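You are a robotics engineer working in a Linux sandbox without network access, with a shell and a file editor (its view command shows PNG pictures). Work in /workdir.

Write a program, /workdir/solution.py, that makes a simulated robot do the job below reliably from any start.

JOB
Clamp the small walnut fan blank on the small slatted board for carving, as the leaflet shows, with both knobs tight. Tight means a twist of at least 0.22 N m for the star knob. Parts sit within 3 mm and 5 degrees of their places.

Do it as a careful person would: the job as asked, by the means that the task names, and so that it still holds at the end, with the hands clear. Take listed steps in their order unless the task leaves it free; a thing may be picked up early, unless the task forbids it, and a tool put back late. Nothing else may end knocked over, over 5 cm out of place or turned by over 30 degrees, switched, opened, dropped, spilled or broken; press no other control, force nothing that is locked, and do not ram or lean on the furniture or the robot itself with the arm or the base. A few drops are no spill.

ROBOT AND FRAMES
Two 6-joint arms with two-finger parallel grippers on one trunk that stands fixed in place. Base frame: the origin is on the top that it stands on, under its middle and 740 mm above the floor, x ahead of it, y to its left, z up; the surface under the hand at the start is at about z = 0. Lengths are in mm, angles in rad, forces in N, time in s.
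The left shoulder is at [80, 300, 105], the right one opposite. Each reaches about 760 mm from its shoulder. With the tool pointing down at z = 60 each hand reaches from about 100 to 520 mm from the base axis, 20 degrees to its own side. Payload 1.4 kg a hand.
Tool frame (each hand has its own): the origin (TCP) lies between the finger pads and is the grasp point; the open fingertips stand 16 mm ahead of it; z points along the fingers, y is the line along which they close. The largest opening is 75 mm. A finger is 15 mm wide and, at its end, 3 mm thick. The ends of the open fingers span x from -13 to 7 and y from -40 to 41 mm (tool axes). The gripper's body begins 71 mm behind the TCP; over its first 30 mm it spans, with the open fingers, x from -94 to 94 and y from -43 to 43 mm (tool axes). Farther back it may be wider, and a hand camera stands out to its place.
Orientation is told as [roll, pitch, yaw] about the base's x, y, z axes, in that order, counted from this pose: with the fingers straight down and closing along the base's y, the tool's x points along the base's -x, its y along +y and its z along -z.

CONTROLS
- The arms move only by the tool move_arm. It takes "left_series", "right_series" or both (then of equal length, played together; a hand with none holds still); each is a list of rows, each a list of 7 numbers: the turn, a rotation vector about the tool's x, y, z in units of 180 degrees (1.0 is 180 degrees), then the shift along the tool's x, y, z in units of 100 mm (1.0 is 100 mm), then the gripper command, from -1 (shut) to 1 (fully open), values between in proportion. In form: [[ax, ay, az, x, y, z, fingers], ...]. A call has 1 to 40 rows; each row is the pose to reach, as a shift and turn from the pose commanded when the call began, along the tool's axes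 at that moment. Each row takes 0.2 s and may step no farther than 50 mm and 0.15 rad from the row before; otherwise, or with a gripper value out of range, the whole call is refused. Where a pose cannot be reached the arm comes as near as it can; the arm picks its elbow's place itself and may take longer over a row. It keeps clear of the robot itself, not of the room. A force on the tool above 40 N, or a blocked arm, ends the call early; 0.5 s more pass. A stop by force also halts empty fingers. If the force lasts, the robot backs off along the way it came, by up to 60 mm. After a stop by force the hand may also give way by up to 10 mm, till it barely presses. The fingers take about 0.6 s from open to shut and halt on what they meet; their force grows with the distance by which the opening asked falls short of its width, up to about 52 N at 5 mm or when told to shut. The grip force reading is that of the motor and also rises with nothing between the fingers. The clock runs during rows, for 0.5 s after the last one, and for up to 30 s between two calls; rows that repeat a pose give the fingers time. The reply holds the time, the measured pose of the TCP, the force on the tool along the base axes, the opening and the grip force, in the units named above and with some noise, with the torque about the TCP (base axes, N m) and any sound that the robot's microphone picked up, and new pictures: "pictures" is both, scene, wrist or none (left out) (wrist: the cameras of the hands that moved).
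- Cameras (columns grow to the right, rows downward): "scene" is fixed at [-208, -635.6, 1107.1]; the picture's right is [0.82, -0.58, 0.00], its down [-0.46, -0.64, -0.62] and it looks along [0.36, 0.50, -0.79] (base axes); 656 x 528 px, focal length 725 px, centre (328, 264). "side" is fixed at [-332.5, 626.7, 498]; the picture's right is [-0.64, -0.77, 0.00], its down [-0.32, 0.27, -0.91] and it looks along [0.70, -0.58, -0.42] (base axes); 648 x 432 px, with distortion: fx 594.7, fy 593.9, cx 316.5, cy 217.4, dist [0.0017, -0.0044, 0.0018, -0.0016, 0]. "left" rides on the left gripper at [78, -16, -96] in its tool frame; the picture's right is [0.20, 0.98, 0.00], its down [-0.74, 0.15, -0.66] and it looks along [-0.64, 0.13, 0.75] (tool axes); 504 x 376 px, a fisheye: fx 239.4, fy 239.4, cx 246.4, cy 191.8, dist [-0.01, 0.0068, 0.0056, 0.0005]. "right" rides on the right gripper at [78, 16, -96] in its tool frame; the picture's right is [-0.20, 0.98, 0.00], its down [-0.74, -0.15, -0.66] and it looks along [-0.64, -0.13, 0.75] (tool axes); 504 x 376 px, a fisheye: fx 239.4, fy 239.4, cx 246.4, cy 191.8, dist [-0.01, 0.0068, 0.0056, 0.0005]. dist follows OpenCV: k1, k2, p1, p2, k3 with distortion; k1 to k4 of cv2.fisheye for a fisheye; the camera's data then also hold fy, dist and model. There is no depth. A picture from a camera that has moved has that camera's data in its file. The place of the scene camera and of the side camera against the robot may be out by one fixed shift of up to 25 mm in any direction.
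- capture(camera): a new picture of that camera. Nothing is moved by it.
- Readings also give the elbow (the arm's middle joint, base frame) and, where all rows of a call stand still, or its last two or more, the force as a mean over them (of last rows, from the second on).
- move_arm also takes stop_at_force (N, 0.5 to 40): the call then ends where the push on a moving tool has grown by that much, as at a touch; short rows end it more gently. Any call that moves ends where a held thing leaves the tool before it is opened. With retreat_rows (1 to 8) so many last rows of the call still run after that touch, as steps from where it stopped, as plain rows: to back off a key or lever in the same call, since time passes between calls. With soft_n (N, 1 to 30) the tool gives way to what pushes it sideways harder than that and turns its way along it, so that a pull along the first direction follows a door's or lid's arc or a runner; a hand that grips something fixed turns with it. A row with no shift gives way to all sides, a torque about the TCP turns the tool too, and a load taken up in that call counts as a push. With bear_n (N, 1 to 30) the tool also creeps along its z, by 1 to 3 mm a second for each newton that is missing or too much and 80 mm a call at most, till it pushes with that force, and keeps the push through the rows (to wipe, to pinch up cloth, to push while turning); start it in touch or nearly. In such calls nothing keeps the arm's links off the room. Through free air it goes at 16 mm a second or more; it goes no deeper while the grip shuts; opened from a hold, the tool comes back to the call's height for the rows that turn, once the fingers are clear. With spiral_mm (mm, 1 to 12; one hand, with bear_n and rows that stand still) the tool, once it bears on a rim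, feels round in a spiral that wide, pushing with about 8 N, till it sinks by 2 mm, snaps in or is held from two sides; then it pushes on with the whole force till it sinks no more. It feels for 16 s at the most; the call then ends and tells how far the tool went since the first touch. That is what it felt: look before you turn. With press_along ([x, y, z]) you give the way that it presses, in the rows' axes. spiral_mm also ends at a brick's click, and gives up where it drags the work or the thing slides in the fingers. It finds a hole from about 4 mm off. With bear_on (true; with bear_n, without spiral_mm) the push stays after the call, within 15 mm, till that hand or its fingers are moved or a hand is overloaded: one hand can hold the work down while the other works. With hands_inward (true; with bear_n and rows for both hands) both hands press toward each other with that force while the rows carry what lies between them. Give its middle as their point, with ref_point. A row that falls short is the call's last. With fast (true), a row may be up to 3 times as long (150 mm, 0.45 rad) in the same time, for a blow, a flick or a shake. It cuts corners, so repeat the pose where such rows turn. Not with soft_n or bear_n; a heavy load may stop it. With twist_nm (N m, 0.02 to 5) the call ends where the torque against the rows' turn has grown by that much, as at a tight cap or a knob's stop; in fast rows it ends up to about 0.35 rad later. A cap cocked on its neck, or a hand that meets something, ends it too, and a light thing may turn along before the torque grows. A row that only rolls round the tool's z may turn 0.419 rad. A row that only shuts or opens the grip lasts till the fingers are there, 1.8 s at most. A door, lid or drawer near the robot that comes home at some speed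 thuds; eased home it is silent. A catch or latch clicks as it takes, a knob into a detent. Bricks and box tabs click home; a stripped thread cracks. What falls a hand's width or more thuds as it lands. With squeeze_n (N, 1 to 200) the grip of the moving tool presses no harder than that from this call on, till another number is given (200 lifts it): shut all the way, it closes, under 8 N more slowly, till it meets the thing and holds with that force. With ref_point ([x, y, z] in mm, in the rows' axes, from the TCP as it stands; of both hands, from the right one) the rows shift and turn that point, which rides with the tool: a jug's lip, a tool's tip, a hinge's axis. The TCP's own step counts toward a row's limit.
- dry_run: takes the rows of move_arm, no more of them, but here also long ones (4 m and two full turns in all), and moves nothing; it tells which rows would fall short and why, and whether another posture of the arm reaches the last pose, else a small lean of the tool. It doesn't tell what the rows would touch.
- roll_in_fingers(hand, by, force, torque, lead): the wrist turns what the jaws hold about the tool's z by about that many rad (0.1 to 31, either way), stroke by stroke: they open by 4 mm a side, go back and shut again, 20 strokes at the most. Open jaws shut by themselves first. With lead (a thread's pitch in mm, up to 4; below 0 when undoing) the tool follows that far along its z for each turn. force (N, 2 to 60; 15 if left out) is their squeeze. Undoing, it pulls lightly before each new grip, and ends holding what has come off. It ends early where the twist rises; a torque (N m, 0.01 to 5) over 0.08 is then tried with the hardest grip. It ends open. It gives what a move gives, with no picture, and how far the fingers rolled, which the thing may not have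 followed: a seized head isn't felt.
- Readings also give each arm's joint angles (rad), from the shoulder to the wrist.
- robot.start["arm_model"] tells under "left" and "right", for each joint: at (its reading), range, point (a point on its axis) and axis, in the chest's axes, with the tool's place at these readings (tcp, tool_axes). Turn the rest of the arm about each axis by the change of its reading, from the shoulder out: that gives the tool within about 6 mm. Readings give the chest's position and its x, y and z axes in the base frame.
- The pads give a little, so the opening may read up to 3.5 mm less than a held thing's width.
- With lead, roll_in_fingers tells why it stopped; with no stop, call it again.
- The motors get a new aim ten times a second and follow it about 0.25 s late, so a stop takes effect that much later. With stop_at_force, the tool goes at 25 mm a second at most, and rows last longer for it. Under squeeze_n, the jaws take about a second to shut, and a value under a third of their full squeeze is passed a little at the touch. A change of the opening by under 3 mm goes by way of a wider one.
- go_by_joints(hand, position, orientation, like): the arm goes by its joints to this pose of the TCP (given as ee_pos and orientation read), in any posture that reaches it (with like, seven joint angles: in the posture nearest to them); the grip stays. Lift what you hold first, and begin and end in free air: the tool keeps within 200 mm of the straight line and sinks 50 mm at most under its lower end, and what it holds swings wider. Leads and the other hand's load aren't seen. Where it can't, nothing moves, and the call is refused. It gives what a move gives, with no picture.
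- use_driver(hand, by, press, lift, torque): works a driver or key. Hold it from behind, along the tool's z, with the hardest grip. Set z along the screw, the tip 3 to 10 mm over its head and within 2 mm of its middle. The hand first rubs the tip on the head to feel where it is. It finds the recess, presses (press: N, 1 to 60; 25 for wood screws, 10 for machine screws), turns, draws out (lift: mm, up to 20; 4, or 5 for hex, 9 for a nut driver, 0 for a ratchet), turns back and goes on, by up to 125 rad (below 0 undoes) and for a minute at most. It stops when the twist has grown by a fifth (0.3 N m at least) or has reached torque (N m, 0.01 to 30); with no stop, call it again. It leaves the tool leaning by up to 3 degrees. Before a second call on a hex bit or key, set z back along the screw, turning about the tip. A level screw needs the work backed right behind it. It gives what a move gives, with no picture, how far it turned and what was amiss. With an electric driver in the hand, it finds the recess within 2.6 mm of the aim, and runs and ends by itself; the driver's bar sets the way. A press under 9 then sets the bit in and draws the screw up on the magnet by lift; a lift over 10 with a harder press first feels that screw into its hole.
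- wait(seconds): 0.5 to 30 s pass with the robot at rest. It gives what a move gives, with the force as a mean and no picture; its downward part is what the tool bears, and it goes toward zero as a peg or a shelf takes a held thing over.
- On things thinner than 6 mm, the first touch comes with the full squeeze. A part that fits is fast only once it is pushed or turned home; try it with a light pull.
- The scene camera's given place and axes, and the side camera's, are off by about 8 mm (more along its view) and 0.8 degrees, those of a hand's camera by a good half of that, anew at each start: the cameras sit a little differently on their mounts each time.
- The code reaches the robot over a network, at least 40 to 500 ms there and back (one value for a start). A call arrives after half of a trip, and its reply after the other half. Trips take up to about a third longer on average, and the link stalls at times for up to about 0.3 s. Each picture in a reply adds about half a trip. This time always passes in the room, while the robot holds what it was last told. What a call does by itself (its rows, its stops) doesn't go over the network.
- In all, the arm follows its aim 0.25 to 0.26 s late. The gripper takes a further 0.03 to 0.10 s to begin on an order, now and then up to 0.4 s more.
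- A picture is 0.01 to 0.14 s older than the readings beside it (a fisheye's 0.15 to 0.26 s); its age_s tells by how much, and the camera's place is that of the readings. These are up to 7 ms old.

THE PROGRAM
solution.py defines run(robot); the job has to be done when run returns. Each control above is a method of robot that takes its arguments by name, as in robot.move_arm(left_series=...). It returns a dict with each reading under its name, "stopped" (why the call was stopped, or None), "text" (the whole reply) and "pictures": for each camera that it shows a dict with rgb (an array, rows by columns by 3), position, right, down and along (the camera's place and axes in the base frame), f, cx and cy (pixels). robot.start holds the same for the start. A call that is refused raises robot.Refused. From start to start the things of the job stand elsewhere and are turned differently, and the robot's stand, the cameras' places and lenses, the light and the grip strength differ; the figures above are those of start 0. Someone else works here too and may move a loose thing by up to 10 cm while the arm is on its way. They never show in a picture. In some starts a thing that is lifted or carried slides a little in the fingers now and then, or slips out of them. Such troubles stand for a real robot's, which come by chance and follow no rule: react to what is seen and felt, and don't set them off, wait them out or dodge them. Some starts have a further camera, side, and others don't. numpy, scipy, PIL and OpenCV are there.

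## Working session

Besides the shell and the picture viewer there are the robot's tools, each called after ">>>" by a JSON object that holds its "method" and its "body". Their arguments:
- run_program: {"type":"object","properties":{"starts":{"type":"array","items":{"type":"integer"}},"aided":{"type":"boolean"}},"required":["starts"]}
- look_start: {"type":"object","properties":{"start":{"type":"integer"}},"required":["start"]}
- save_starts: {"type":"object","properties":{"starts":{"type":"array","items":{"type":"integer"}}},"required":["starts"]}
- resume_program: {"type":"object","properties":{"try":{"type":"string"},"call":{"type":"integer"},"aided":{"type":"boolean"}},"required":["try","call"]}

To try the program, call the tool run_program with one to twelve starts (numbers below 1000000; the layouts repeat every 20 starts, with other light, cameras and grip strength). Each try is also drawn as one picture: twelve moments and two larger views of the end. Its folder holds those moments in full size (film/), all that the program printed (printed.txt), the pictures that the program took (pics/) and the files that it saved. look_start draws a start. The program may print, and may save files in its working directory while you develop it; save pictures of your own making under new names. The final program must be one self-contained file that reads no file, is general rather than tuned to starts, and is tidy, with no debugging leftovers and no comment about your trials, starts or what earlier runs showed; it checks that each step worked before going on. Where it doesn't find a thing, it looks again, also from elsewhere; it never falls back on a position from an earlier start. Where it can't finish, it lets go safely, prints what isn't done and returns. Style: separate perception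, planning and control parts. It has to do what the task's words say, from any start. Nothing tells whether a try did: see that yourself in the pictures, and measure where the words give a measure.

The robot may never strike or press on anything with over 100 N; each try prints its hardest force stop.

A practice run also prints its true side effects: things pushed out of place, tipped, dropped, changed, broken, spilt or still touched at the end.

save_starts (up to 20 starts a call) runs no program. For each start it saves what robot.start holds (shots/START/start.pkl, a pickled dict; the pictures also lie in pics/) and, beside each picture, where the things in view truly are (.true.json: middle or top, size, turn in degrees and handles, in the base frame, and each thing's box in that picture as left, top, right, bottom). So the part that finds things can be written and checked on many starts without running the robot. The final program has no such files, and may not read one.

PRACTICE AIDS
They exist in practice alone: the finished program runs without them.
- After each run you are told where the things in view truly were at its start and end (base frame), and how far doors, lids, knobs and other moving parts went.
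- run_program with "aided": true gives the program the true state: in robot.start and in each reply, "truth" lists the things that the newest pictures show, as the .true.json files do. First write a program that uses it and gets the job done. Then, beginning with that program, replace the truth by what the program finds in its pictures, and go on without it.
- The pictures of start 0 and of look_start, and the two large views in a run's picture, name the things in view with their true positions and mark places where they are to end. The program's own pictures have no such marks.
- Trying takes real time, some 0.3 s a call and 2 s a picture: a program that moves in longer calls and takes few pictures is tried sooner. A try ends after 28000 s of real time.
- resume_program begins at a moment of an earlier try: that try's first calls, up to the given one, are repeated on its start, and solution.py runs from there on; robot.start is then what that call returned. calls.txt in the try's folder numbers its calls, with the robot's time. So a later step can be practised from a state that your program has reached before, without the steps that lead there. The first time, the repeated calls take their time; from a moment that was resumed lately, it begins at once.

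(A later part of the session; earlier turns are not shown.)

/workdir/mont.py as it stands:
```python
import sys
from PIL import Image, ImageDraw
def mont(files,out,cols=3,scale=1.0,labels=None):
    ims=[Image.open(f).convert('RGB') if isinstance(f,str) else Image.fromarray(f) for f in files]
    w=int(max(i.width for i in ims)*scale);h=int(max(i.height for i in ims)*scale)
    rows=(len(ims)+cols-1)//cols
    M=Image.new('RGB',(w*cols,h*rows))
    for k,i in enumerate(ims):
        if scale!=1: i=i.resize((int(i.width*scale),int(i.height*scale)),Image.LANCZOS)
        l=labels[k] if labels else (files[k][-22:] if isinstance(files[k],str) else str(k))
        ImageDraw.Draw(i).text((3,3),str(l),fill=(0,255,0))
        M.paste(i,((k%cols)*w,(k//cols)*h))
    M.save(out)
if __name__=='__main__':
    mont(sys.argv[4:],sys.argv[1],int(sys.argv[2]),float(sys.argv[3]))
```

View /workdir/v/a.png

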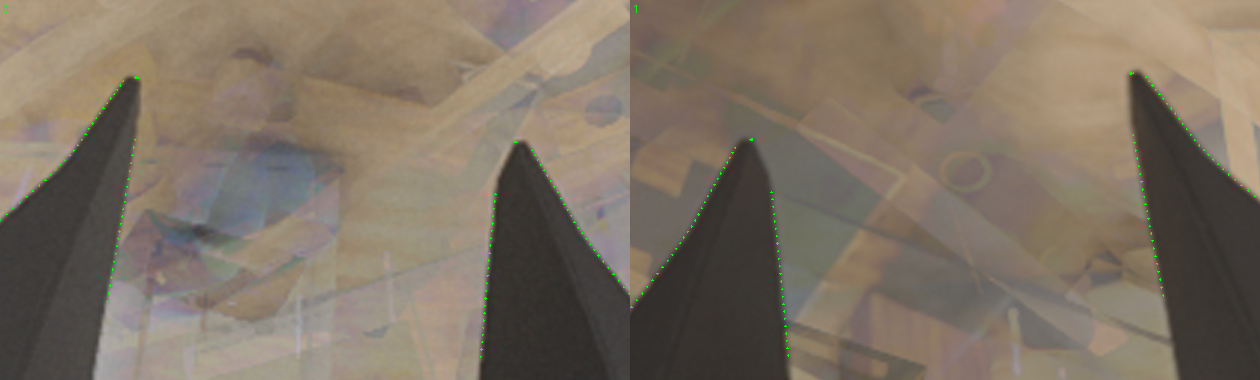

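```bash
cd /workdir && ls && wc -l src/* exp/*.py && ls runs
```

```text
exp
lst.py
mont.py
pics
runs
shots
solution.py
src
start0
t1.py
v
      0 src/__pycache__
    136 src/a_geometry.py
    231 src/b_models.py
    231 src/c_vision.py
     21 exp/base.py
     76 exp/bfit.py
     37 exp/cal.py
     19 exp/cal2.py
     24 exp/cam0.py
     43 exp/dev.py
     29 exp/e1.py
     12 exp/poses.py
     16 exp/truecam.py
     31 exp/vis.py
    906 totalwc: src/__pycache__: Is a directory
```

```bash
cd /workdir && cat src/a_geometry.py src/b_models.py
```

```text
import itertools
from dataclasses import dataclass
from functools import cached_property

import cv2
import numpy as np
from scipy import ndimage
from scipy.spatial import ConvexHull
from scipy.spatial.transform import Rotation

# =============================================================================
# Geometry: rigid poses and the arms' kinematics (mm, rad)
# =============================================================================

HANDS = ("left", "right")
SIDE = {"left": 1.0, "right": -1.0}
EX, EY, EZ = np.eye(3)
TOOL_DOWN = np.diag([-1.0, 1.0, -1.0])


def unit(v):
    v = np.asarray(v, float)
    return v / np.maximum(np.linalg.norm(v, axis=-1, keepdims=True), 1e-12)


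def wrap(angle, period=2 * np.pi):
    return (angle + period / 2) % period - period / 2


def rot(vector):
    return cv2.Rodrigues(np.asarray(vector, float))[0]


def rotvec(R):
    return Rotation.from_matrix(R[:3, :3]).as_rotvec()


def frame(R=None, p=(0, 0, 0)):
    T = np.eye(4)
    if R is not None:
        T[:3, :3] = R
    T[:3, 3] = p
    return T


def inv(T):
    return frame(T[:3, :3].T, -T[:3, :3].T @ T[:3, 3])


def apply(T, points):
    return np.asarray(points, float) @ T[:3, :3].T + T[:3, 3]


def flat_pose(x, y, yaw, z=0.0):
    return frame(rot(EZ * yaw), (x, y, z))


def yaw_of(T):
    return np.arctan2(T[1, 0], T[0, 0])


def shifted(T, shift):
    return frame(T[:3, :3], T[:3, 3] + shift)


def angle_between(a, b):
    return np.arccos(np.clip(unit(a) @ unit(b), -1, 1))


def step_pose(step):
    """The pose for a small step: three shifts, then a rotation vector."""
    return frame(rot(step[3:6]), step[:3])


def pose_step(T):
    return np.r_[T[:3, 3], rotvec(T)]


def carry_step(T):
    """The matrix that carries a small step from the frame T into its parent."""
    R = T[:3, :3]
    return np.block([[R, np.cross(T[:3, 3], R.T).T], [np.zeros((3, 3)), R]])


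def tool_pose(position, angles):
    return frame(Rotation.from_euler("xyz", angles).as_matrix() @ TOOL_DOWN, position)


def tool_angles(T):
    return Rotation.from_matrix(T[:3, :3] @ TOOL_DOWN).as_euler("xyz")


ARM_BASE = {hand: np.array([60.0, 300.0 * SIDE[hand], 105.0]) for hand in HANDS}
SHOULDER_OUT, UPPER_ARM, FOREARM, FOREARM_BEND = 20.0, 264.0, 252.24, 0.24017
WRIST_LINK, TOOL_OFFSET = 74.0, np.array([44.0, 0.0, 166.2])
JOINT_LOW = np.array([-2.58, -1.535, 0.035, -1.535, -1.535, -2.059])
JOINT_HIGH = np.array([2.58, 2.059, 3.054, 1.535, 1.535, 2.059])


def link_frames(hand, q):
    """The frames after each of the six joints, then the tool's."""
    steps = (frame(rot(EZ * q[0]), ARM_BASE[hand]),
             frame(rot(EY * q[1]), EX * SHOULDER_OUT),
             frame(rot(EY * q[2]), EZ * UPPER_ARM),
             frame(rot(EY * q[3]), rot(-EY * FOREARM_BEND) @ EZ * FOREARM),
             frame(rot(EX * q[4]), EZ * WRIST_LINK),
             frame(rot(EZ * q[5])),
             frame(None, TOOL_OFFSET))
    frames = [steps[0]]
    for step in steps[1:]:
        frames.append(frames[-1] @ step)
    return frames


def forward(hand, q):
    return link_frames(hand, q)[-1]


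def inverse(hand, T):
    """Elbow-up joint angles for a tool pose, or None where the arm is too short."""
    R = T[:3, :3]
    wrist = T[:3, 3] - R @ TOOL_OFFSET - ARM_BASE[hand]
    swing = np.arctan2(wrist[1], wrist[0])
    local = rot(-EZ * swing) @ R
    pitch = np.arctan2(local[0, 2], local[2, 2]) % (2 * np.pi)
    lean = -np.arcsin(np.clip(local[1, 2], -1, 1))
    roll = np.arctan2(local[1, 0], local[1, 1])
    out = np.hypot(wrist[0], wrist[1]) - SHOULDER_OUT - WRIST_LINK * np.sin(pitch)
    up = wrist[2] - WRIST_LINK * np.cos(pitch)
    cosine = (out ** 2 + up ** 2 - UPPER_ARM ** 2 - FOREARM ** 2) / (2 * UPPER_ARM * FOREARM)
    if abs(cosine) >= 1:
        return None
    bend = np.arccos(cosine)
    shoulder = np.arctan2(out, up) - np.arctan2(FOREARM * np.sin(bend), UPPER_ARM + FOREARM * cosine)
    elbow = bend + FOREARM_BEND
    return np.array([swing, shoulder, elbow, pitch - shoulder - elbow, lean, roll])
from a_geometry import *

# =============================================================================
# Models: the colours and shapes of the things and of the gripper
# =============================================================================

# Bounds of log(R/G), log(B/G) and log brightness, all against the bench top.
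MATERIALS = {
    "wood": ((-0.085, 0.12), (-0.17, 0.10), (-1.2, 0.9)),
    "board": ((-0.20, -0.04), (0.13, 0.32), (-2.5, -0.15)),
    "brass": ((-0.10, 0.06), (-0.45, -0.12), (-0.9, 0.9)),
    "walnut": ((-0.02, 0.16), (0.085, 0.25), (-1.9, 0.0)),
    "purple": ((-0.11, 0.25), (0.36, 1.10), (-2.3, 0.3)),
    "amber": ((0.03, 0.40), (-1.80, -0.40), (-1.4, 0.9)),
    "felt": ((-0.33, -0.19), (0.23, 0.38), (-1.2, 0.4)),
    "paper": ((-0.19, -0.08), (0.15, 0.30), (-0.2, 0.9)),
    "green cloth": ((-0.55, -0.25), (0.02, 0.22), (-2.2, 0.1)),
    "blue cloth": ((-0.80, -0.35), (0.39, 0.80), (-1.8, 0.5)),
    "yellow cloth": ((-0.08, 0.03), (-1.00, -0.20), (-1.0, 0.9)),
}
MATERIAL_NAMES = list(MATERIALS)
MATERIAL_BOUNDS = np.array(list(MATERIALS.values()), np.float32)
SMOOTH, CREASE, PAINTED, GROOVE = range(4)


class Solid:
    """A convex body."""

    def __init__(self, vertices):
        vertices = np.asarray(vertices, float).reshape(-1, 3)
        hull = ConvexHull(vertices)
        self.vertices = vertices[hull.vertices]
        self.planes = np.unique(hull.equations.round(4), axis=0)
        self.centre = (self.vertices.min(0) + self.vertices.max(0)) / 2
        self.radius = np.linalg.norm(self.vertices - self.centre, axis=1).max()

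    def distance(self, points):
        """Signed distance; it errs on the short side off edges and corners."""
        return (points @ self.planes[:, :3].T + self.planes[:, 3]).max(-1)

    def hides(self, eye, points, margin):
        """Which sight lines pass through the body when it is grown by margin."""
        a = self.planes[:, :3] @ eye + self.planes[:, 3] - margin
        b = points @ self.planes[:, :3].T + self.planes[:, 3] - margin
        crossing = a / np.where(np.abs(a - b) < 1e-9, 1e-9, a - b)
        enter = np.where(a > 0, np.where(b < 0, crossing, 2.0), 0.0).max(1)
        leave = np.where((a <= 0) & (b > 0), crossing, 1.0).min(1)
        return enter < leave


def circle(radius, count=24, centre=(0, 0)):
    angles = np.arange(count) * 2 * np.pi / count
    return np.c_[np.cos(angles), np.sin(angles)] * np.reshape(radius, (-1, 1)) + centre


def rectangle(x0, x1, y0, y1):
    return np.array([[x0, y0], [x1, y0], [x1, y1], [x0, y1]], float)


def at_height(outline, z):
    return np.c_[outline, np.full(len(outline), float(z))]


def prism(outline, z0, z1):
    return np.array([at_height(outline, z0), at_height(outline, z1)])


def box(x0, x1, y0, y1, z0, z1):
    return prism(rectangle(x0, x1, y0, y1), z0, z1)


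def turned(profile, count=24):
    return np.array([at_height(circle(radius, count), z) for radius, z in profile])


class Shape:
    """A rigid thing: convex solids, and sample points on the edges that a camera may see.

    A row of edges holds the point, the tangent, the normals of the two faces that meet
    there, the outward (or darker) direction, the kind of edge and the material.
    """

    def __init__(self):
        self.solids = []
        self.edges = np.zeros((0, 17))

    def _add_edge(self, a, b, normals, outward, kind, material, spacing):
        count = max(1, round(np.linalg.norm(b - a) / spacing))
        points = a + (b - a) * ((np.arange(count)[:, None] + 0.5) / count)
        rest = np.r_[unit(b - a), *normals, unit(outward), kind, MATERIAL_NAMES.index(material)]
        self.edges = np.vstack([self.edges, np.c_[points, np.tile(rest, (count, 1))]])

    def add_body(self, rings, material, spacing, pieces=None):
        """A body through anticlockwise rings, lowest first; pieces if it is not convex."""
        ahead = np.roll(rings, -1, axis=1)
        walls = unit(np.cross(ahead[1:] - rings[:-1], rings[1:] - ahead[:-1]))
        cap = np.broadcast_to(unit(np.cross(rings[0], ahead[0]).sum(0)), rings[:1].shape)
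        faces = np.concatenate([-cap, walls, cap])
        for k, i in np.ndindex(rings.shape[:2]):
            meetings = [(ahead[k, i], faces[k, i], faces[k + 1, i])]
            if k + 1 < len(rings):
                meetings.append((rings[k + 1, i], walls[k, i - 1], walls[k, i]))
            for end, one, other in meetings:
                kind = CREASE if one @ other < 0.5 else SMOOTH
                self._add_edge(rings[k, i], end, (one, other), one + other, kind, material, spacing)
        return self.add_solids(*(pieces or [rings]))

    def add_solids(self, *pieces):
        self.solids += [Solid(piece) for piece in pieces]
        return self

    def add_border(self, path, normal, spacing, kind=PAINTED):
        """A line on a face that is darker on its right-hand side."""
        for a, b in zip(path[:-1], path[1:]):
            self._add_edge(a, b, (normal, normal), np.cross(b - a, normal), kind, "wood", spacing)
        return self

    def add_disc(self, centre, radius, up=1, dark=True):
        """The rim of a dark or light disc on a face that looks up or down."""
        ring = at_height(circle(radius * 1.01, 20, centre[:2]), centre[2])
        return self.add_border(np.vstack([ring, ring[:1]])[::-up if dark else up], EZ * up, 10)

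    @cached_property
    def vertices(self):
        return np.vstack([solid.vertices for solid in self.solids])

    @cached_property
    def centre(self):
        return (self.vertices.min(0) + self.vertices.max(0)) / 2

    @cached_property
    def radius(self):
        return np.linalg.norm(self.vertices - self.centre, axis=1).max()

    def distance(self, points):
        return np.min([solid.distance(points) for solid in self.solids], axis=0)

    def hides(self, eye, points, margin):
        return np.any([solid.hides(eye, points, margin) for solid in self.solids], axis=0)

    def edges_seen_from(self, eye):
        """The edge rows in sight, and which of them lie on an outline."""
        sight = unit(eye - self.edges[:, :3])
        one, other = (sight * self.edges[:, 6:9]).sum(1), (sight * self.edges[:, 9:12]).sum(1)
        outline = one * other < 0
        inner = (np.minimum(one, other) > 0.2) & (self.edges[:, 15] != SMOOTH)
        index = np.flatnonzero(outline | inner)
        index = index[~self.hides(eye, self.edges[index, :3] + 0.3 * self.edges[index, 12:15]
                                  + 0.3 * sight[index], -0.05)]
        return self.edges[index], outline[index]


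# The board's frame: x along the fence, y from the fence toward the bushes, z from the bench.
BOARD_TOP, FENCE_TOP, STUD_TOP = 26.5, 38.5, 68.5
FENCE_FACE = -55.0
BUSHES = [np.array([113 * np.sin(a), FENCE_FACE + 113 * np.cos(a)]) for a in np.radians([0, -38, 38])]
STUDS = [np.array([-113.0, -23.0]), np.array([113.0, -23.0])]


def board_shape():
    shape = Shape().add_body(box(-160, 160, -88.5, 88.5, 0, BOARD_TOP - 0.5), "board", 10)
    shape.edges = shape.edges[shape.edges[:, 2] > BOARD_TOP - 1]
    shape.edges[:, 15] = SMOOTH
    shape.add_body(box(-105, 105, FENCE_FACE - 22, FENCE_FACE, BOARD_TOP, FENCE_TOP), "wood", 5)
    for bush in BUSHES:
        shape.add_disc([*bush, BOARD_TOP + 0.3], 12.5, dark=False).add_disc([*bush, BOARD_TOP + 0.3], 6.9)
    for middle in np.arange(-77, 78, 14):
        groove = at_height(rectangle(-148, 148, middle - 3, middle + 3), BOARD_TOP)
        shape.add_border(groove[[1, 0]], EZ, 25, GROOVE).add_border(groove[[3, 2]], EZ, 25, GROOVE)
    return shape.add_solids(*[prism(circle(4.5, 8, stud), BOARD_TOP, STUD_TOP) for stud in STUDS])


def dog_shape(peg=6.75, neck=18.0, head=12.0, top=38.0, bevel=1.0, lead=1.0):
    """Its frame lies at the peg's end, with z toward the head."""
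    shape = Shape().add_body(turned([(peg - lead, 0), (peg, lead), (peg, neck + 1)]), "wood", 2.5)
    return shape.add_body(turned([(head, neck), (head, top - bevel), (head - bevel, top)]), "wood", 2.5)


def clamp_shape(toe=46.0, back=36.0, heel=14.0, bar=12.0, half=11.0, top=34.0, hole=4.6):
    """Its frame lies under the hole at the level of the heel's sole, with x toward the toe."""
    under, front = top - bar, heel - back
    side = [(-back, 0), (front, 0), (front, under), (toe, under), (toe, top), (-back, top)]
    rings = np.array([[(x, y, z) for x, z in side] for y in (half, -half)], float)
    pieces = [box(-back, toe, -half, half, under, top), box(-back, front, -half, half, 0, under + 1)]
    shape = Shape().add_body(rings, "purple", 4, pieces)
    return shape.add_disc([0, 0, top], hole).add_disc([0, 0, under], hole, up=-1)


def knob_shape(hub=10.0, neck=13.0, lobe=18.4, dip=14.8, top=26.0, bevel=1.2, sharp=0.0):
    """Its frame lies in the mouth of the thread, with z toward the star and x through a lobe."""
    angles = np.arange(48) * 2 * np.pi / 48
    star = (lobe + dip) / 2 + (lobe - dip) / 2 * np.cos(6 * angles) + sharp * (np.cos(12 * angles) - 1)
    rings = turned([(star - bevel, neck), (star, neck + bevel), (star, top - bevel), (star - bevel, top)], 48)
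    spokes = [rings[:, (np.arange(48) - k + 2) % 24 <= 4] for k in (0, 8, 16)]
    shape = Shape().add_body(rings, "amber", 3, spokes + [rings[:, 4::8]])
    return shape.add_body(turned([(hub, 0), (hub, neck + 1)]), "amber", 2.5).add_disc([0, 0, 0], 4, up=-1)


def fan_shape(inner=44.0, outer=100.0, top=22.0):
    """Its frame lies on the underside at the centre of the arcs, with y toward their middle."""
    angles = np.linspace(0, np.pi, 49)
    arc = np.c_[np.cos(angles), np.sin(angles)]
    pieces = [prism(np.vstack([arc[k:k + 9:2] * outer, arc[[k, k + 8]] * (inner + 1.6)]), 0, top)
              for k in range(0, 48, 8)]
    return Shape().add_body(prism(np.vstack([arc * outer, arc[::-2] * inner]), 0, top), "walnut", 5, pieces)


TRAY_TOP = 9.0


def tray_shape(half_x, half_y, *blocks):
    shape = Shape().add_body(box(3 - half_x, half_x - 3, 3 - half_y, half_y - 3, TRAY_TOP - 0.1, TRAY_TOP), "felt", 10)
    for block in blocks:
        shape.add_body(block, "wood", 6)
    return shape.add_solids(box(-half_x, half_x, -half_y, half_y, 0, TRAY_TOP - 1))


def finger_pieces(side, opening):
    """A finger in the tool's frame: the tapering blade and the broad root."""
    sections = [(-4, 3, 16.5), (-20, 7, 0), (-40, 16, -20), (-60, 23, -33), (-93, 27, -42), (-93, 28, -60)]
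    rings = np.array([at_height(rectangle(back, 7, 0, thick), z) for back, thick, z in sections])
    rings[..., 1] = side * (rings[..., 1] + opening / 2)
    return [rings[:2], rings[1:4], rings[3:]]


def palm_pieces():
    return [box(-95, 9, -44, 44, -82, -56), prism(circle(30, 8, (-44, 0)), -195, -80)]


CAMERA_MOUNT = {"left": frame(rot([-0.59962, -0.48808, 1.30386]), (78.3, -16.1, -96.0)),
                "right": frame(rot([-0.51495, -0.63255, 1.69009]), (78.3, 16.1, -96.0))}
```

```bash
cd /workdir && cat src/c_vision.py exp/dev.py exp/vis.py
```

```text
from b_models import *

# =============================================================================
# Perception: pictures, and fitting shapes to them
# =============================================================================


def sample(image, pixels):
    """Bilinear samples of an image at an array of (column, row) pairs."""
    flat = np.asarray(pixels, np.float32).reshape(-1, 2)
    padded = np.zeros((-(-max(len(flat), 1) // 1000), 1000, 2), np.float32)
    padded.reshape(-1, 2)[:len(flat)] = flat
    values = cv2.remap(image, padded, None, cv2.INTER_LINEAR).reshape(-1, *image.shape[2:])
    return values[:len(flat)].reshape(*np.shape(pixels)[:-1], *image.shape[2:])


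def log_colour(rgb):
    red, green, blue = np.moveaxis(np.log(rgb + 4), -1, 0)
    return np.stack([red - green, blue - green, green], -1)


def likeness(colour, bounds):
    """From 0 to 1, how well colours lie within a material's bounds."""
    inside = np.minimum(colour - bounds[..., 0], bounds[..., 1] - colour) / np.float32([0.04, 0.05, 0.25])
    return np.clip(inside.min(-1) + 0.5, 0, 1)


def bench_colour(pictures):
    """The colour of the bench top as one camera renders it."""
    colours = np.concatenate([log_colour(cv2.blur(p["rgb"].astype(np.float32), (3, 3))[::4, ::4]).reshape(-1, 3)
                              for p in pictures])
    warmth = colours[:, 0] - colours[:, 1]
    bright = colours[:, 2] > np.percentile(colours[:, 2], 50)
    return np.median(colours[bright & (warmth > 0.25) & (warmth < 0.9)], axis=0)


class View:
    """One picture of a hand's fisheye camera; pose is the best estimate of where it stood."""

    def __init__(self, hand, picture, opening, bench, swing_lag=0.0):
        self.hand, self.picture, self.opening, self.bench, self.swing_lag = hand, picture, opening, bench, swing_lag
        u, _, v = np.linalg.svd(np.c_[picture["right"], picture["down"], picture["along"]])
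        self.pose = frame(u @ v, picture["position"])
        self.mount = CAMERA_MOUNT[hand]
        self.joints = inverse(hand, self.pose @ inv(self.mount))
        self.focal = np.array([picture["f"], picture["fy"]])
        self.middle = np.array([picture["cx"], picture["cy"]])
        self.size = picture["rgb"].shape[:2]

    @property
    def eye(self):
        return self.pose[:3, 3]

    @property
    def tool(self):
        return self.pose @ inv(self.mount)

    def _bend(self, angle):
        return angle * np.polyval([*self.picture["dist"][::-1], 1], angle ** 2)

    def lens(self, points):
        """The pixels of points given in the camera's frame."""
        across = np.maximum(np.hypot(points[..., 0], points[..., 1]), 1e-9)
        scale = self._bend(np.arctan2(across, points[..., 2])) / across
        return self.middle + self.focal * points[..., :2] * scale[..., None]

    def project(self, points):
        return self.lens(apply(inv(self.pose), points))

    def on_level(self, pixels, z):
        """Where the sight lines through pixels meet a level plane."""
        offset = (np.asarray(pixels, float) - self.middle) / self.focal
        table = np.linspace(0, 1.6, 200)
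        angle = np.interp(np.linalg.norm(offset, axis=-1, keepdims=True), self._bend(table), table)
        rays = np.concatenate([unit(offset) * np.sin(angle), np.cos(angle)], -1) @ self.pose[:3, :3].T
        return self.eye + rays * ((z - self.eye[2]) / np.minimum(rays[..., 2:], -0.02))

    @cached_property
    def image(self):
        return cv2.GaussianBlur(self.picture["rgb"].astype(np.float32), (0, 0), 0.7)

    @cached_property
    def colour(self):
        return log_colour(cv2.GaussianBlur(self.image, (0, 0), 0.6)) - np.float32(self.bench)

    def material(self, name):
        return likeness(self.colour, MATERIAL_BOUNDS[MATERIAL_NAMES.index(name)]) * self.free

    @cached_property
    def free(self):
        """1 where the picture shows the room, 0 on the gripper and beyond the lens's rim."""
        mask = np.zeros(self.size, np.uint8)
        cv2.circle(mask, tuple(int(c) for c in self.middle), int(self.focal[0] * 1.07), 1, -1)
        mask[[0, -1]] = mask[:, [0, -1]] = 0
        for piece in finger_pieces(1, self.opening) + finger_pieces(-1, self.opening) + palm_pieces()[:1]:
            corners = apply(inv(self.mount), piece.reshape(-1, 3))
            between = (corners[:, None] + corners[None]).reshape(-1, 3) / 2
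            cv2.fillConvexPoly(mask, cv2.convexHull(self.lens(between).astype(np.int32)), 0)
        return cv2.erode(mask, np.ones((7, 7), np.uint8)).astype(np.float32)

    @cached_property
    def grain(self):
        """The direction of edges as a doubled-angle vector whose length saturates with contrast."""
        bright = np.log(self.image + 15)
        gx, gy = (cv2.Sobel(bright, -1, *order) / 8 for order in ((1, 0), (0, 1)))
        vector = np.dstack([(gx * gx - gy * gy).mean(2), (2 * gx * gy).mean(2)])
        vector /= (gx * gx + gy * gy).mean(2, keepdims=True) + 0.022 ** 2
        return cv2.GaussianBlur(vector, (0, 0), 0.6) * self.free[..., None]

    def place(self, pose, mount):
        self.pose = pose
        if np.abs(mount - self.mount).max() > 0.5:
            vars(self).pop("free", None)
            vars(self).pop("grain", None)
        self.mount = mount


@dataclass
class Trace:
    """The edges of a shape as one view should show them."""
    edges: np.ndarray
    outline: np.ndarray
    pixels: np.ndarray
    normals: np.ndarray

    def __getitem__(self, keep):
        return Trace(self.edges[keep], self.outline[keep], self.pixels[keep], self.normals[keep])


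def trace(view, shape, pose):
    local = inv(view.pose) @ pose
    eye = inv(local)[:3, 3]
    edges, outline = shape.edges_seen_from(eye)
    points = edges[:, :3]
    beside = points[outline] + 1.5 * edges[outline, 12:15]
    outline[outline] = ~shape.hides(eye, eye + 3 * (beside - eye), 0) if shape.radius < 120 else True
    pixels, ahead, outward = view.lens(apply(local, np.array([points, points + 0.2 * edges[:, 3:6],
                                                               points + 0.2 * edges[:, 12:15]])))
    normals = unit(ahead - pixels) @ [[0, 1], [-1, 0]]
    normals *= np.sign((normals * (outward - pixels)).sum(1, keepdims=True))
    return Trace(edges, outline, pixels, normals)


def visible_trace(view, shape, pose, others=(), masked=True):
    """The trace without what the gripper or other (shape, pose) pairs cover."""
    full = trace(view, shape, pose)
    keep = sample(view.free, full.pixels) > 0.9 if masked else np.ones(len(full.pixels), bool)
    for other, other_pose in others:
        keep &= ~other.hides(apply(inv(other_pose), view.eye), apply(inv(other_pose) @ pose, full.edges[:, :3]), 1.5)
    return full[keep], keep.sum() / max(len(keep), 1)


def find_edges(view, line, reach):
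    """For each point of a trace, the offset (px) of the likeliest edge across it, and its strength."""
    steps = np.arange(-reach - 2.5, reach + 2.6, 0.5)
    across = line.pixels[:, None] + line.normals[:, None] * steps[:, None]
    along = line.normals[:, None] @ [[0, 1], [-1, 0]]
    profile = sum(sample(view.image, across + k * along) for k in (-1, 0, 1)) / 3
    drop = (profile[:, 3:-5] - profile[:, 5:-3]) / (np.sqrt(profile.mean((1, 2), keepdims=True) + 15) * 11)
    contrast = np.sqrt((drop ** 2).mean(2))
    own = likeness(sample(view.colour, across), MATERIAL_BOUNDS[line.edges[:, 16].astype(int), None])
    fitting = own[:, :-8] * np.where(line.outline[:, None], 1 - 0.6 * own[:, 8:], own[:, 8:])
    marked = line.edges[:, 15] >= PAINTED
    contrast[marked], fitting[marked] = np.maximum(drop[marked].mean(2), 0), 1
    before, here, after = contrast[:, :-2], contrast[:, 1:-1], contrast[:, 2:]
    nearness = np.exp(-0.5 * (steps[5:-5] / reach) ** 2)
    merit = np.sqrt(here) * (here >= before) * (here > after) * (0.1 + fitting[:, 1:-1]) * nearness
    best = np.arange(len(merit)), merit.argmax(1)
    bend = np.minimum(before[best] - 2 * here[best] + after[best], -1e-9)
    offset = steps[5:-5][best[1]] + 0.25 * np.clip((before[best] - after[best]) / bend, -1, 1)
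    strength = np.clip(here[best] / 0.02 - 0.4, 0, 1) * (merit[best] > 0) * np.clip(0.3 + 2 * fitting[:, 1:-1][best], 0, 1)
    return offset, strength


@dataclass
class Fit:
    pose: np.ndarray
    quality: float
    coverage: float
    support: float
    information: np.ndarray


def fit_shape(shape, pose, views, prior, reaches=(5, 4, 3, 2, 2), others=(), slack=0.8, masked=True):
    """Moves a shape until its edges lie on those in the views.

    prior maps a pose to residuals in units of their spread; slack (px) is how far each
    view as a whole may be out. The information refers to a step in the shape's frame.
    """
    drift = np.zeros(2 * len(views))
    for reach in reaches:
        rows, misses, strengths, coverage = [], [], [], []
        for k, view in enumerate(views):
            line, seen = visible_trace(view, shape, pose, others, masked)
            if reach > 2.5:
                line = line[line.edges[:, 15] != GROOVE]
            local, points = inv(view.pose) @ pose, line.edges[:, :3]
            moved = np.array([points + 0.01 * axis for axis in np.eye(3)]
                             + [points + 1e-4 * np.cross(axis, points) for axis in np.eye(3)])
            slope = ((view.lens(apply(local, moved)) - line.pixels) * line.normals).sum(2).T
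            block = np.zeros((len(points), 6 + len(drift)))
            block[:, :6] = slope / np.repeat([0.01, 1e-4], 3)
            block[:, 6 + 2 * k:8 + 2 * k] = line.normals
            line.pixels = line.pixels + drift[2 * k:2 * k + 2]
            offset, strength = find_edges(view, line, reach)
            trust = np.where(line.outline | (line.edges[:, 15] == PAINTED), 1.0, 0.4)
            rows.append(block)
            misses.append(offset)
            strengths.append(np.c_[strength, trust])
            coverage.append(seen)
        A, miss, (strength, trust) = np.vstack(rows), np.concatenate(misses), np.vstack(strengths).T
        base = prior(pose)
        P = np.zeros((len(base) + len(drift), A.shape[1]))
        P[:len(base), :6] = np.array([prior(pose @ step_pose(1e-4 * axis)) - base for axis in np.eye(6)]).T / 1e-4
        P[len(base):, 6:] = np.eye(len(drift)) / slack
        pull = P.T @ np.r_[base, drift / slack]
        step = np.zeros(A.shape[1])
        for scale in (0.6 * reach, 0.35 * reach, 0.22 * reach):
            weight = strength * trust / (1 + ((A @ step - miss) / scale) ** 2) / max(0.8, scale) ** 2
            normal = A.T @ (A * weight[:, None])
            step = np.linalg.solve(normal + P.T @ P + 1e-6 * np.eye(len(step)), A.T @ (weight * miss) - pull)
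        pose, drift = pose @ step_pose(step[:6]), drift + step[6:]
    support = (strength * trust * np.exp(-0.5 * ((A @ step - miss) / 0.7) ** 2)).sum()
    return Fit(pose, support / max(trust.sum(), 10), max(coverage), support, normal[:6, :6])


def near(pose, spread, about=None):
    """A prior that holds a pose near this one; spread is along the axes of the frame `about`."""
    link = np.eye(4) if about is None else inv(pose) @ about
    home = inv(pose @ link)
    return lambda other: pose_step(home @ other @ link) / spread
import sys,pickle,time
sys.path.insert(0,'/workdir/src')
from a_geometry import *
np.set_printoptions(precision=2,suppress=True,linewidth=160)
class Rec:
    def __init__(s,robot):
        s.r=robot;s.log=[('start',{},robot.start)];s.start=robot.start;s.Refused=robot.Refused
    def __getattr__(s,n):
        f=getattr(s.r,n)
        def g(**k):
            try: o=f(**k)
            except s.Refused as e:
                s.log.append((n,k,{'refused':str(e)}));raise
            s.log.append((n,k,o));return o
        return g
    def save(s): pickle.dump(s.log,open('log.pkl','wb'))
def row(T0,T,g):
    D=inv(T0)@T
    return [*map(float,rotvec(D)/np.pi),*map(float,D[:3,3]/100),float(g)]
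def qof(h,j):
    s=-SIDE[h]; return np.array([s*j[0],j[1],j[3],j[4],s*(j[5]-np.pi/2),s*j[6]])
def ok(q,m=.03): return q is not None and np.all(q>JOINT_LOW+m) and np.all(q<JOINT_HIGH-m) and q[2]>.5
class A:
    def __init__(s,r,h):
        s.r=r;s.h=h;s.g=1
        p=np.array(r.start[h+'_ee_pos'])+[0,0,25];o=[0,-.15,0]
        if abs(p[1])>500:p[2]-=10;o=[0,0,0]
        s.o=r.go_by_joints(hand=h,position=list(p),orientation=o);s.T=tool_pose(p,o)
    def meas(s): return tool_pose(s.o[s.h+'_ee_pos'],s.o[s.h+'_orientation'])
    def play(s,Ts,**k):
        for i in range(0,len(Ts),40):
            c=Ts[i:i+40];s.o=s.r.move_arm(**{s.h+'_series':[row(s.T,T,s.g) for T in c]},**k);s.T=c[-1]
            if s.o['stopped']: print('STOP',s.o['stopped']);s.T=s.meas();break
        return s.o
    def goq(s,q,hold=2):
        q0=inverse(s.h,s.T);n=int(np.ceil(max(np.abs(q-q0).sum()/.13,np.abs(q-q0)[:3].sum()*450/45)))+1
        return s.play([forward(s.h,q0+(q-q0)*i/n) for i in range(1,n+1)]+[forward(s.h,q)]*hold)
    def line(s,T,step=30,hold=1,**k):
        w=rotvec(T@inv(s.T));d=(T-s.T)[:3,3];n=int(max(np.linalg.norm(d)/step,np.linalg.norm(w)/.12))+1
        return s.play([frame(rot(w*i/n)@s.T[:3,:3],s.T[:3,3]+d*i/n) for i in range(1,n+1)]+[T]*hold,**k)
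    def cap(s): return s.r.capture(camera=s.h)
    def park(s): s.goq(np.array([.3*SIDE[s.h],-.3,1.5,1.4,0,0]),0)
MOUNT={'left':frame(rot([-.599,-.488,1.305]),[78.4,-16,-96]),'right':frame(rot([-.514,-.632,1.688]),[78.4,16,-96])}
import sys,pickle;sys.path[:0]=['/workdir/src','/workdir']
from c_vision import *
from mont import mont
np.set_printoptions(precision=2,suppress=True,linewidth=170)
def overlay(view,items,z=3,half=None,centre=None,gamma=.75):
    im=cv2.resize((255*(view.picture['rgb']/255)**gamma).astype(np.uint8),None,fx=z,fy=z,interpolation=cv2.INTER_CUBIC)
    for shape,pose in items:
        t=trace(view,shape,pose)
        for p,o in zip(t.pixels,t.outline):
            if abs(p).max()<2000:cv2.circle(im,tuple((((p+.5)*z-.5)*16).astype(int)),10 if z>=2 else 4,(255,0,0) if o else (0,255,0),-1,cv2.LINE_8,4)
    if half:
        c=view.project(apply(items[0][1],items[0][0].centre)) if centre is None else np.array(centre)
        c=np.clip(c,half,[504-half,376-half]);x,y=(c*z).astype(int);h=int(half*z);im=im[y-h:y+h,x-h:x+h]
    return np.ascontiguousarray(im)
def logviews(path):
    L=pickle.load(open(path+'/log.pkl','rb'));out=[];last={};lag={h:0 for h in HANDS}
    for i,(n,k,o) in enumerate(L):
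        if 'left_ee_pos' in o:
            m=o
            for h in HANDS:
                s=-SIDE[h]*o[h+'_joint angles'][0]
                if h in last: lag[h]=np.clip(lag[h]+(s-last[h])/.004,-1,1)
                last[h]=s
        if n=='capture' and k['camera'] in HANDS:
            h=k['camera'];v=View(h,o['pictures'][h],m[h+'_gripper_width'],None,lag[h]);v.truth=o.get('truth');v.i=i;v.m=m;out.append(v)
    for h in HANDS:
        P=[v.picture for v in out if v.hand==h][:7]
        if P:b=bench_colour(P)
        for v in out:
            if v.hand==h:v.bench=b
    return L[0][2],out
```

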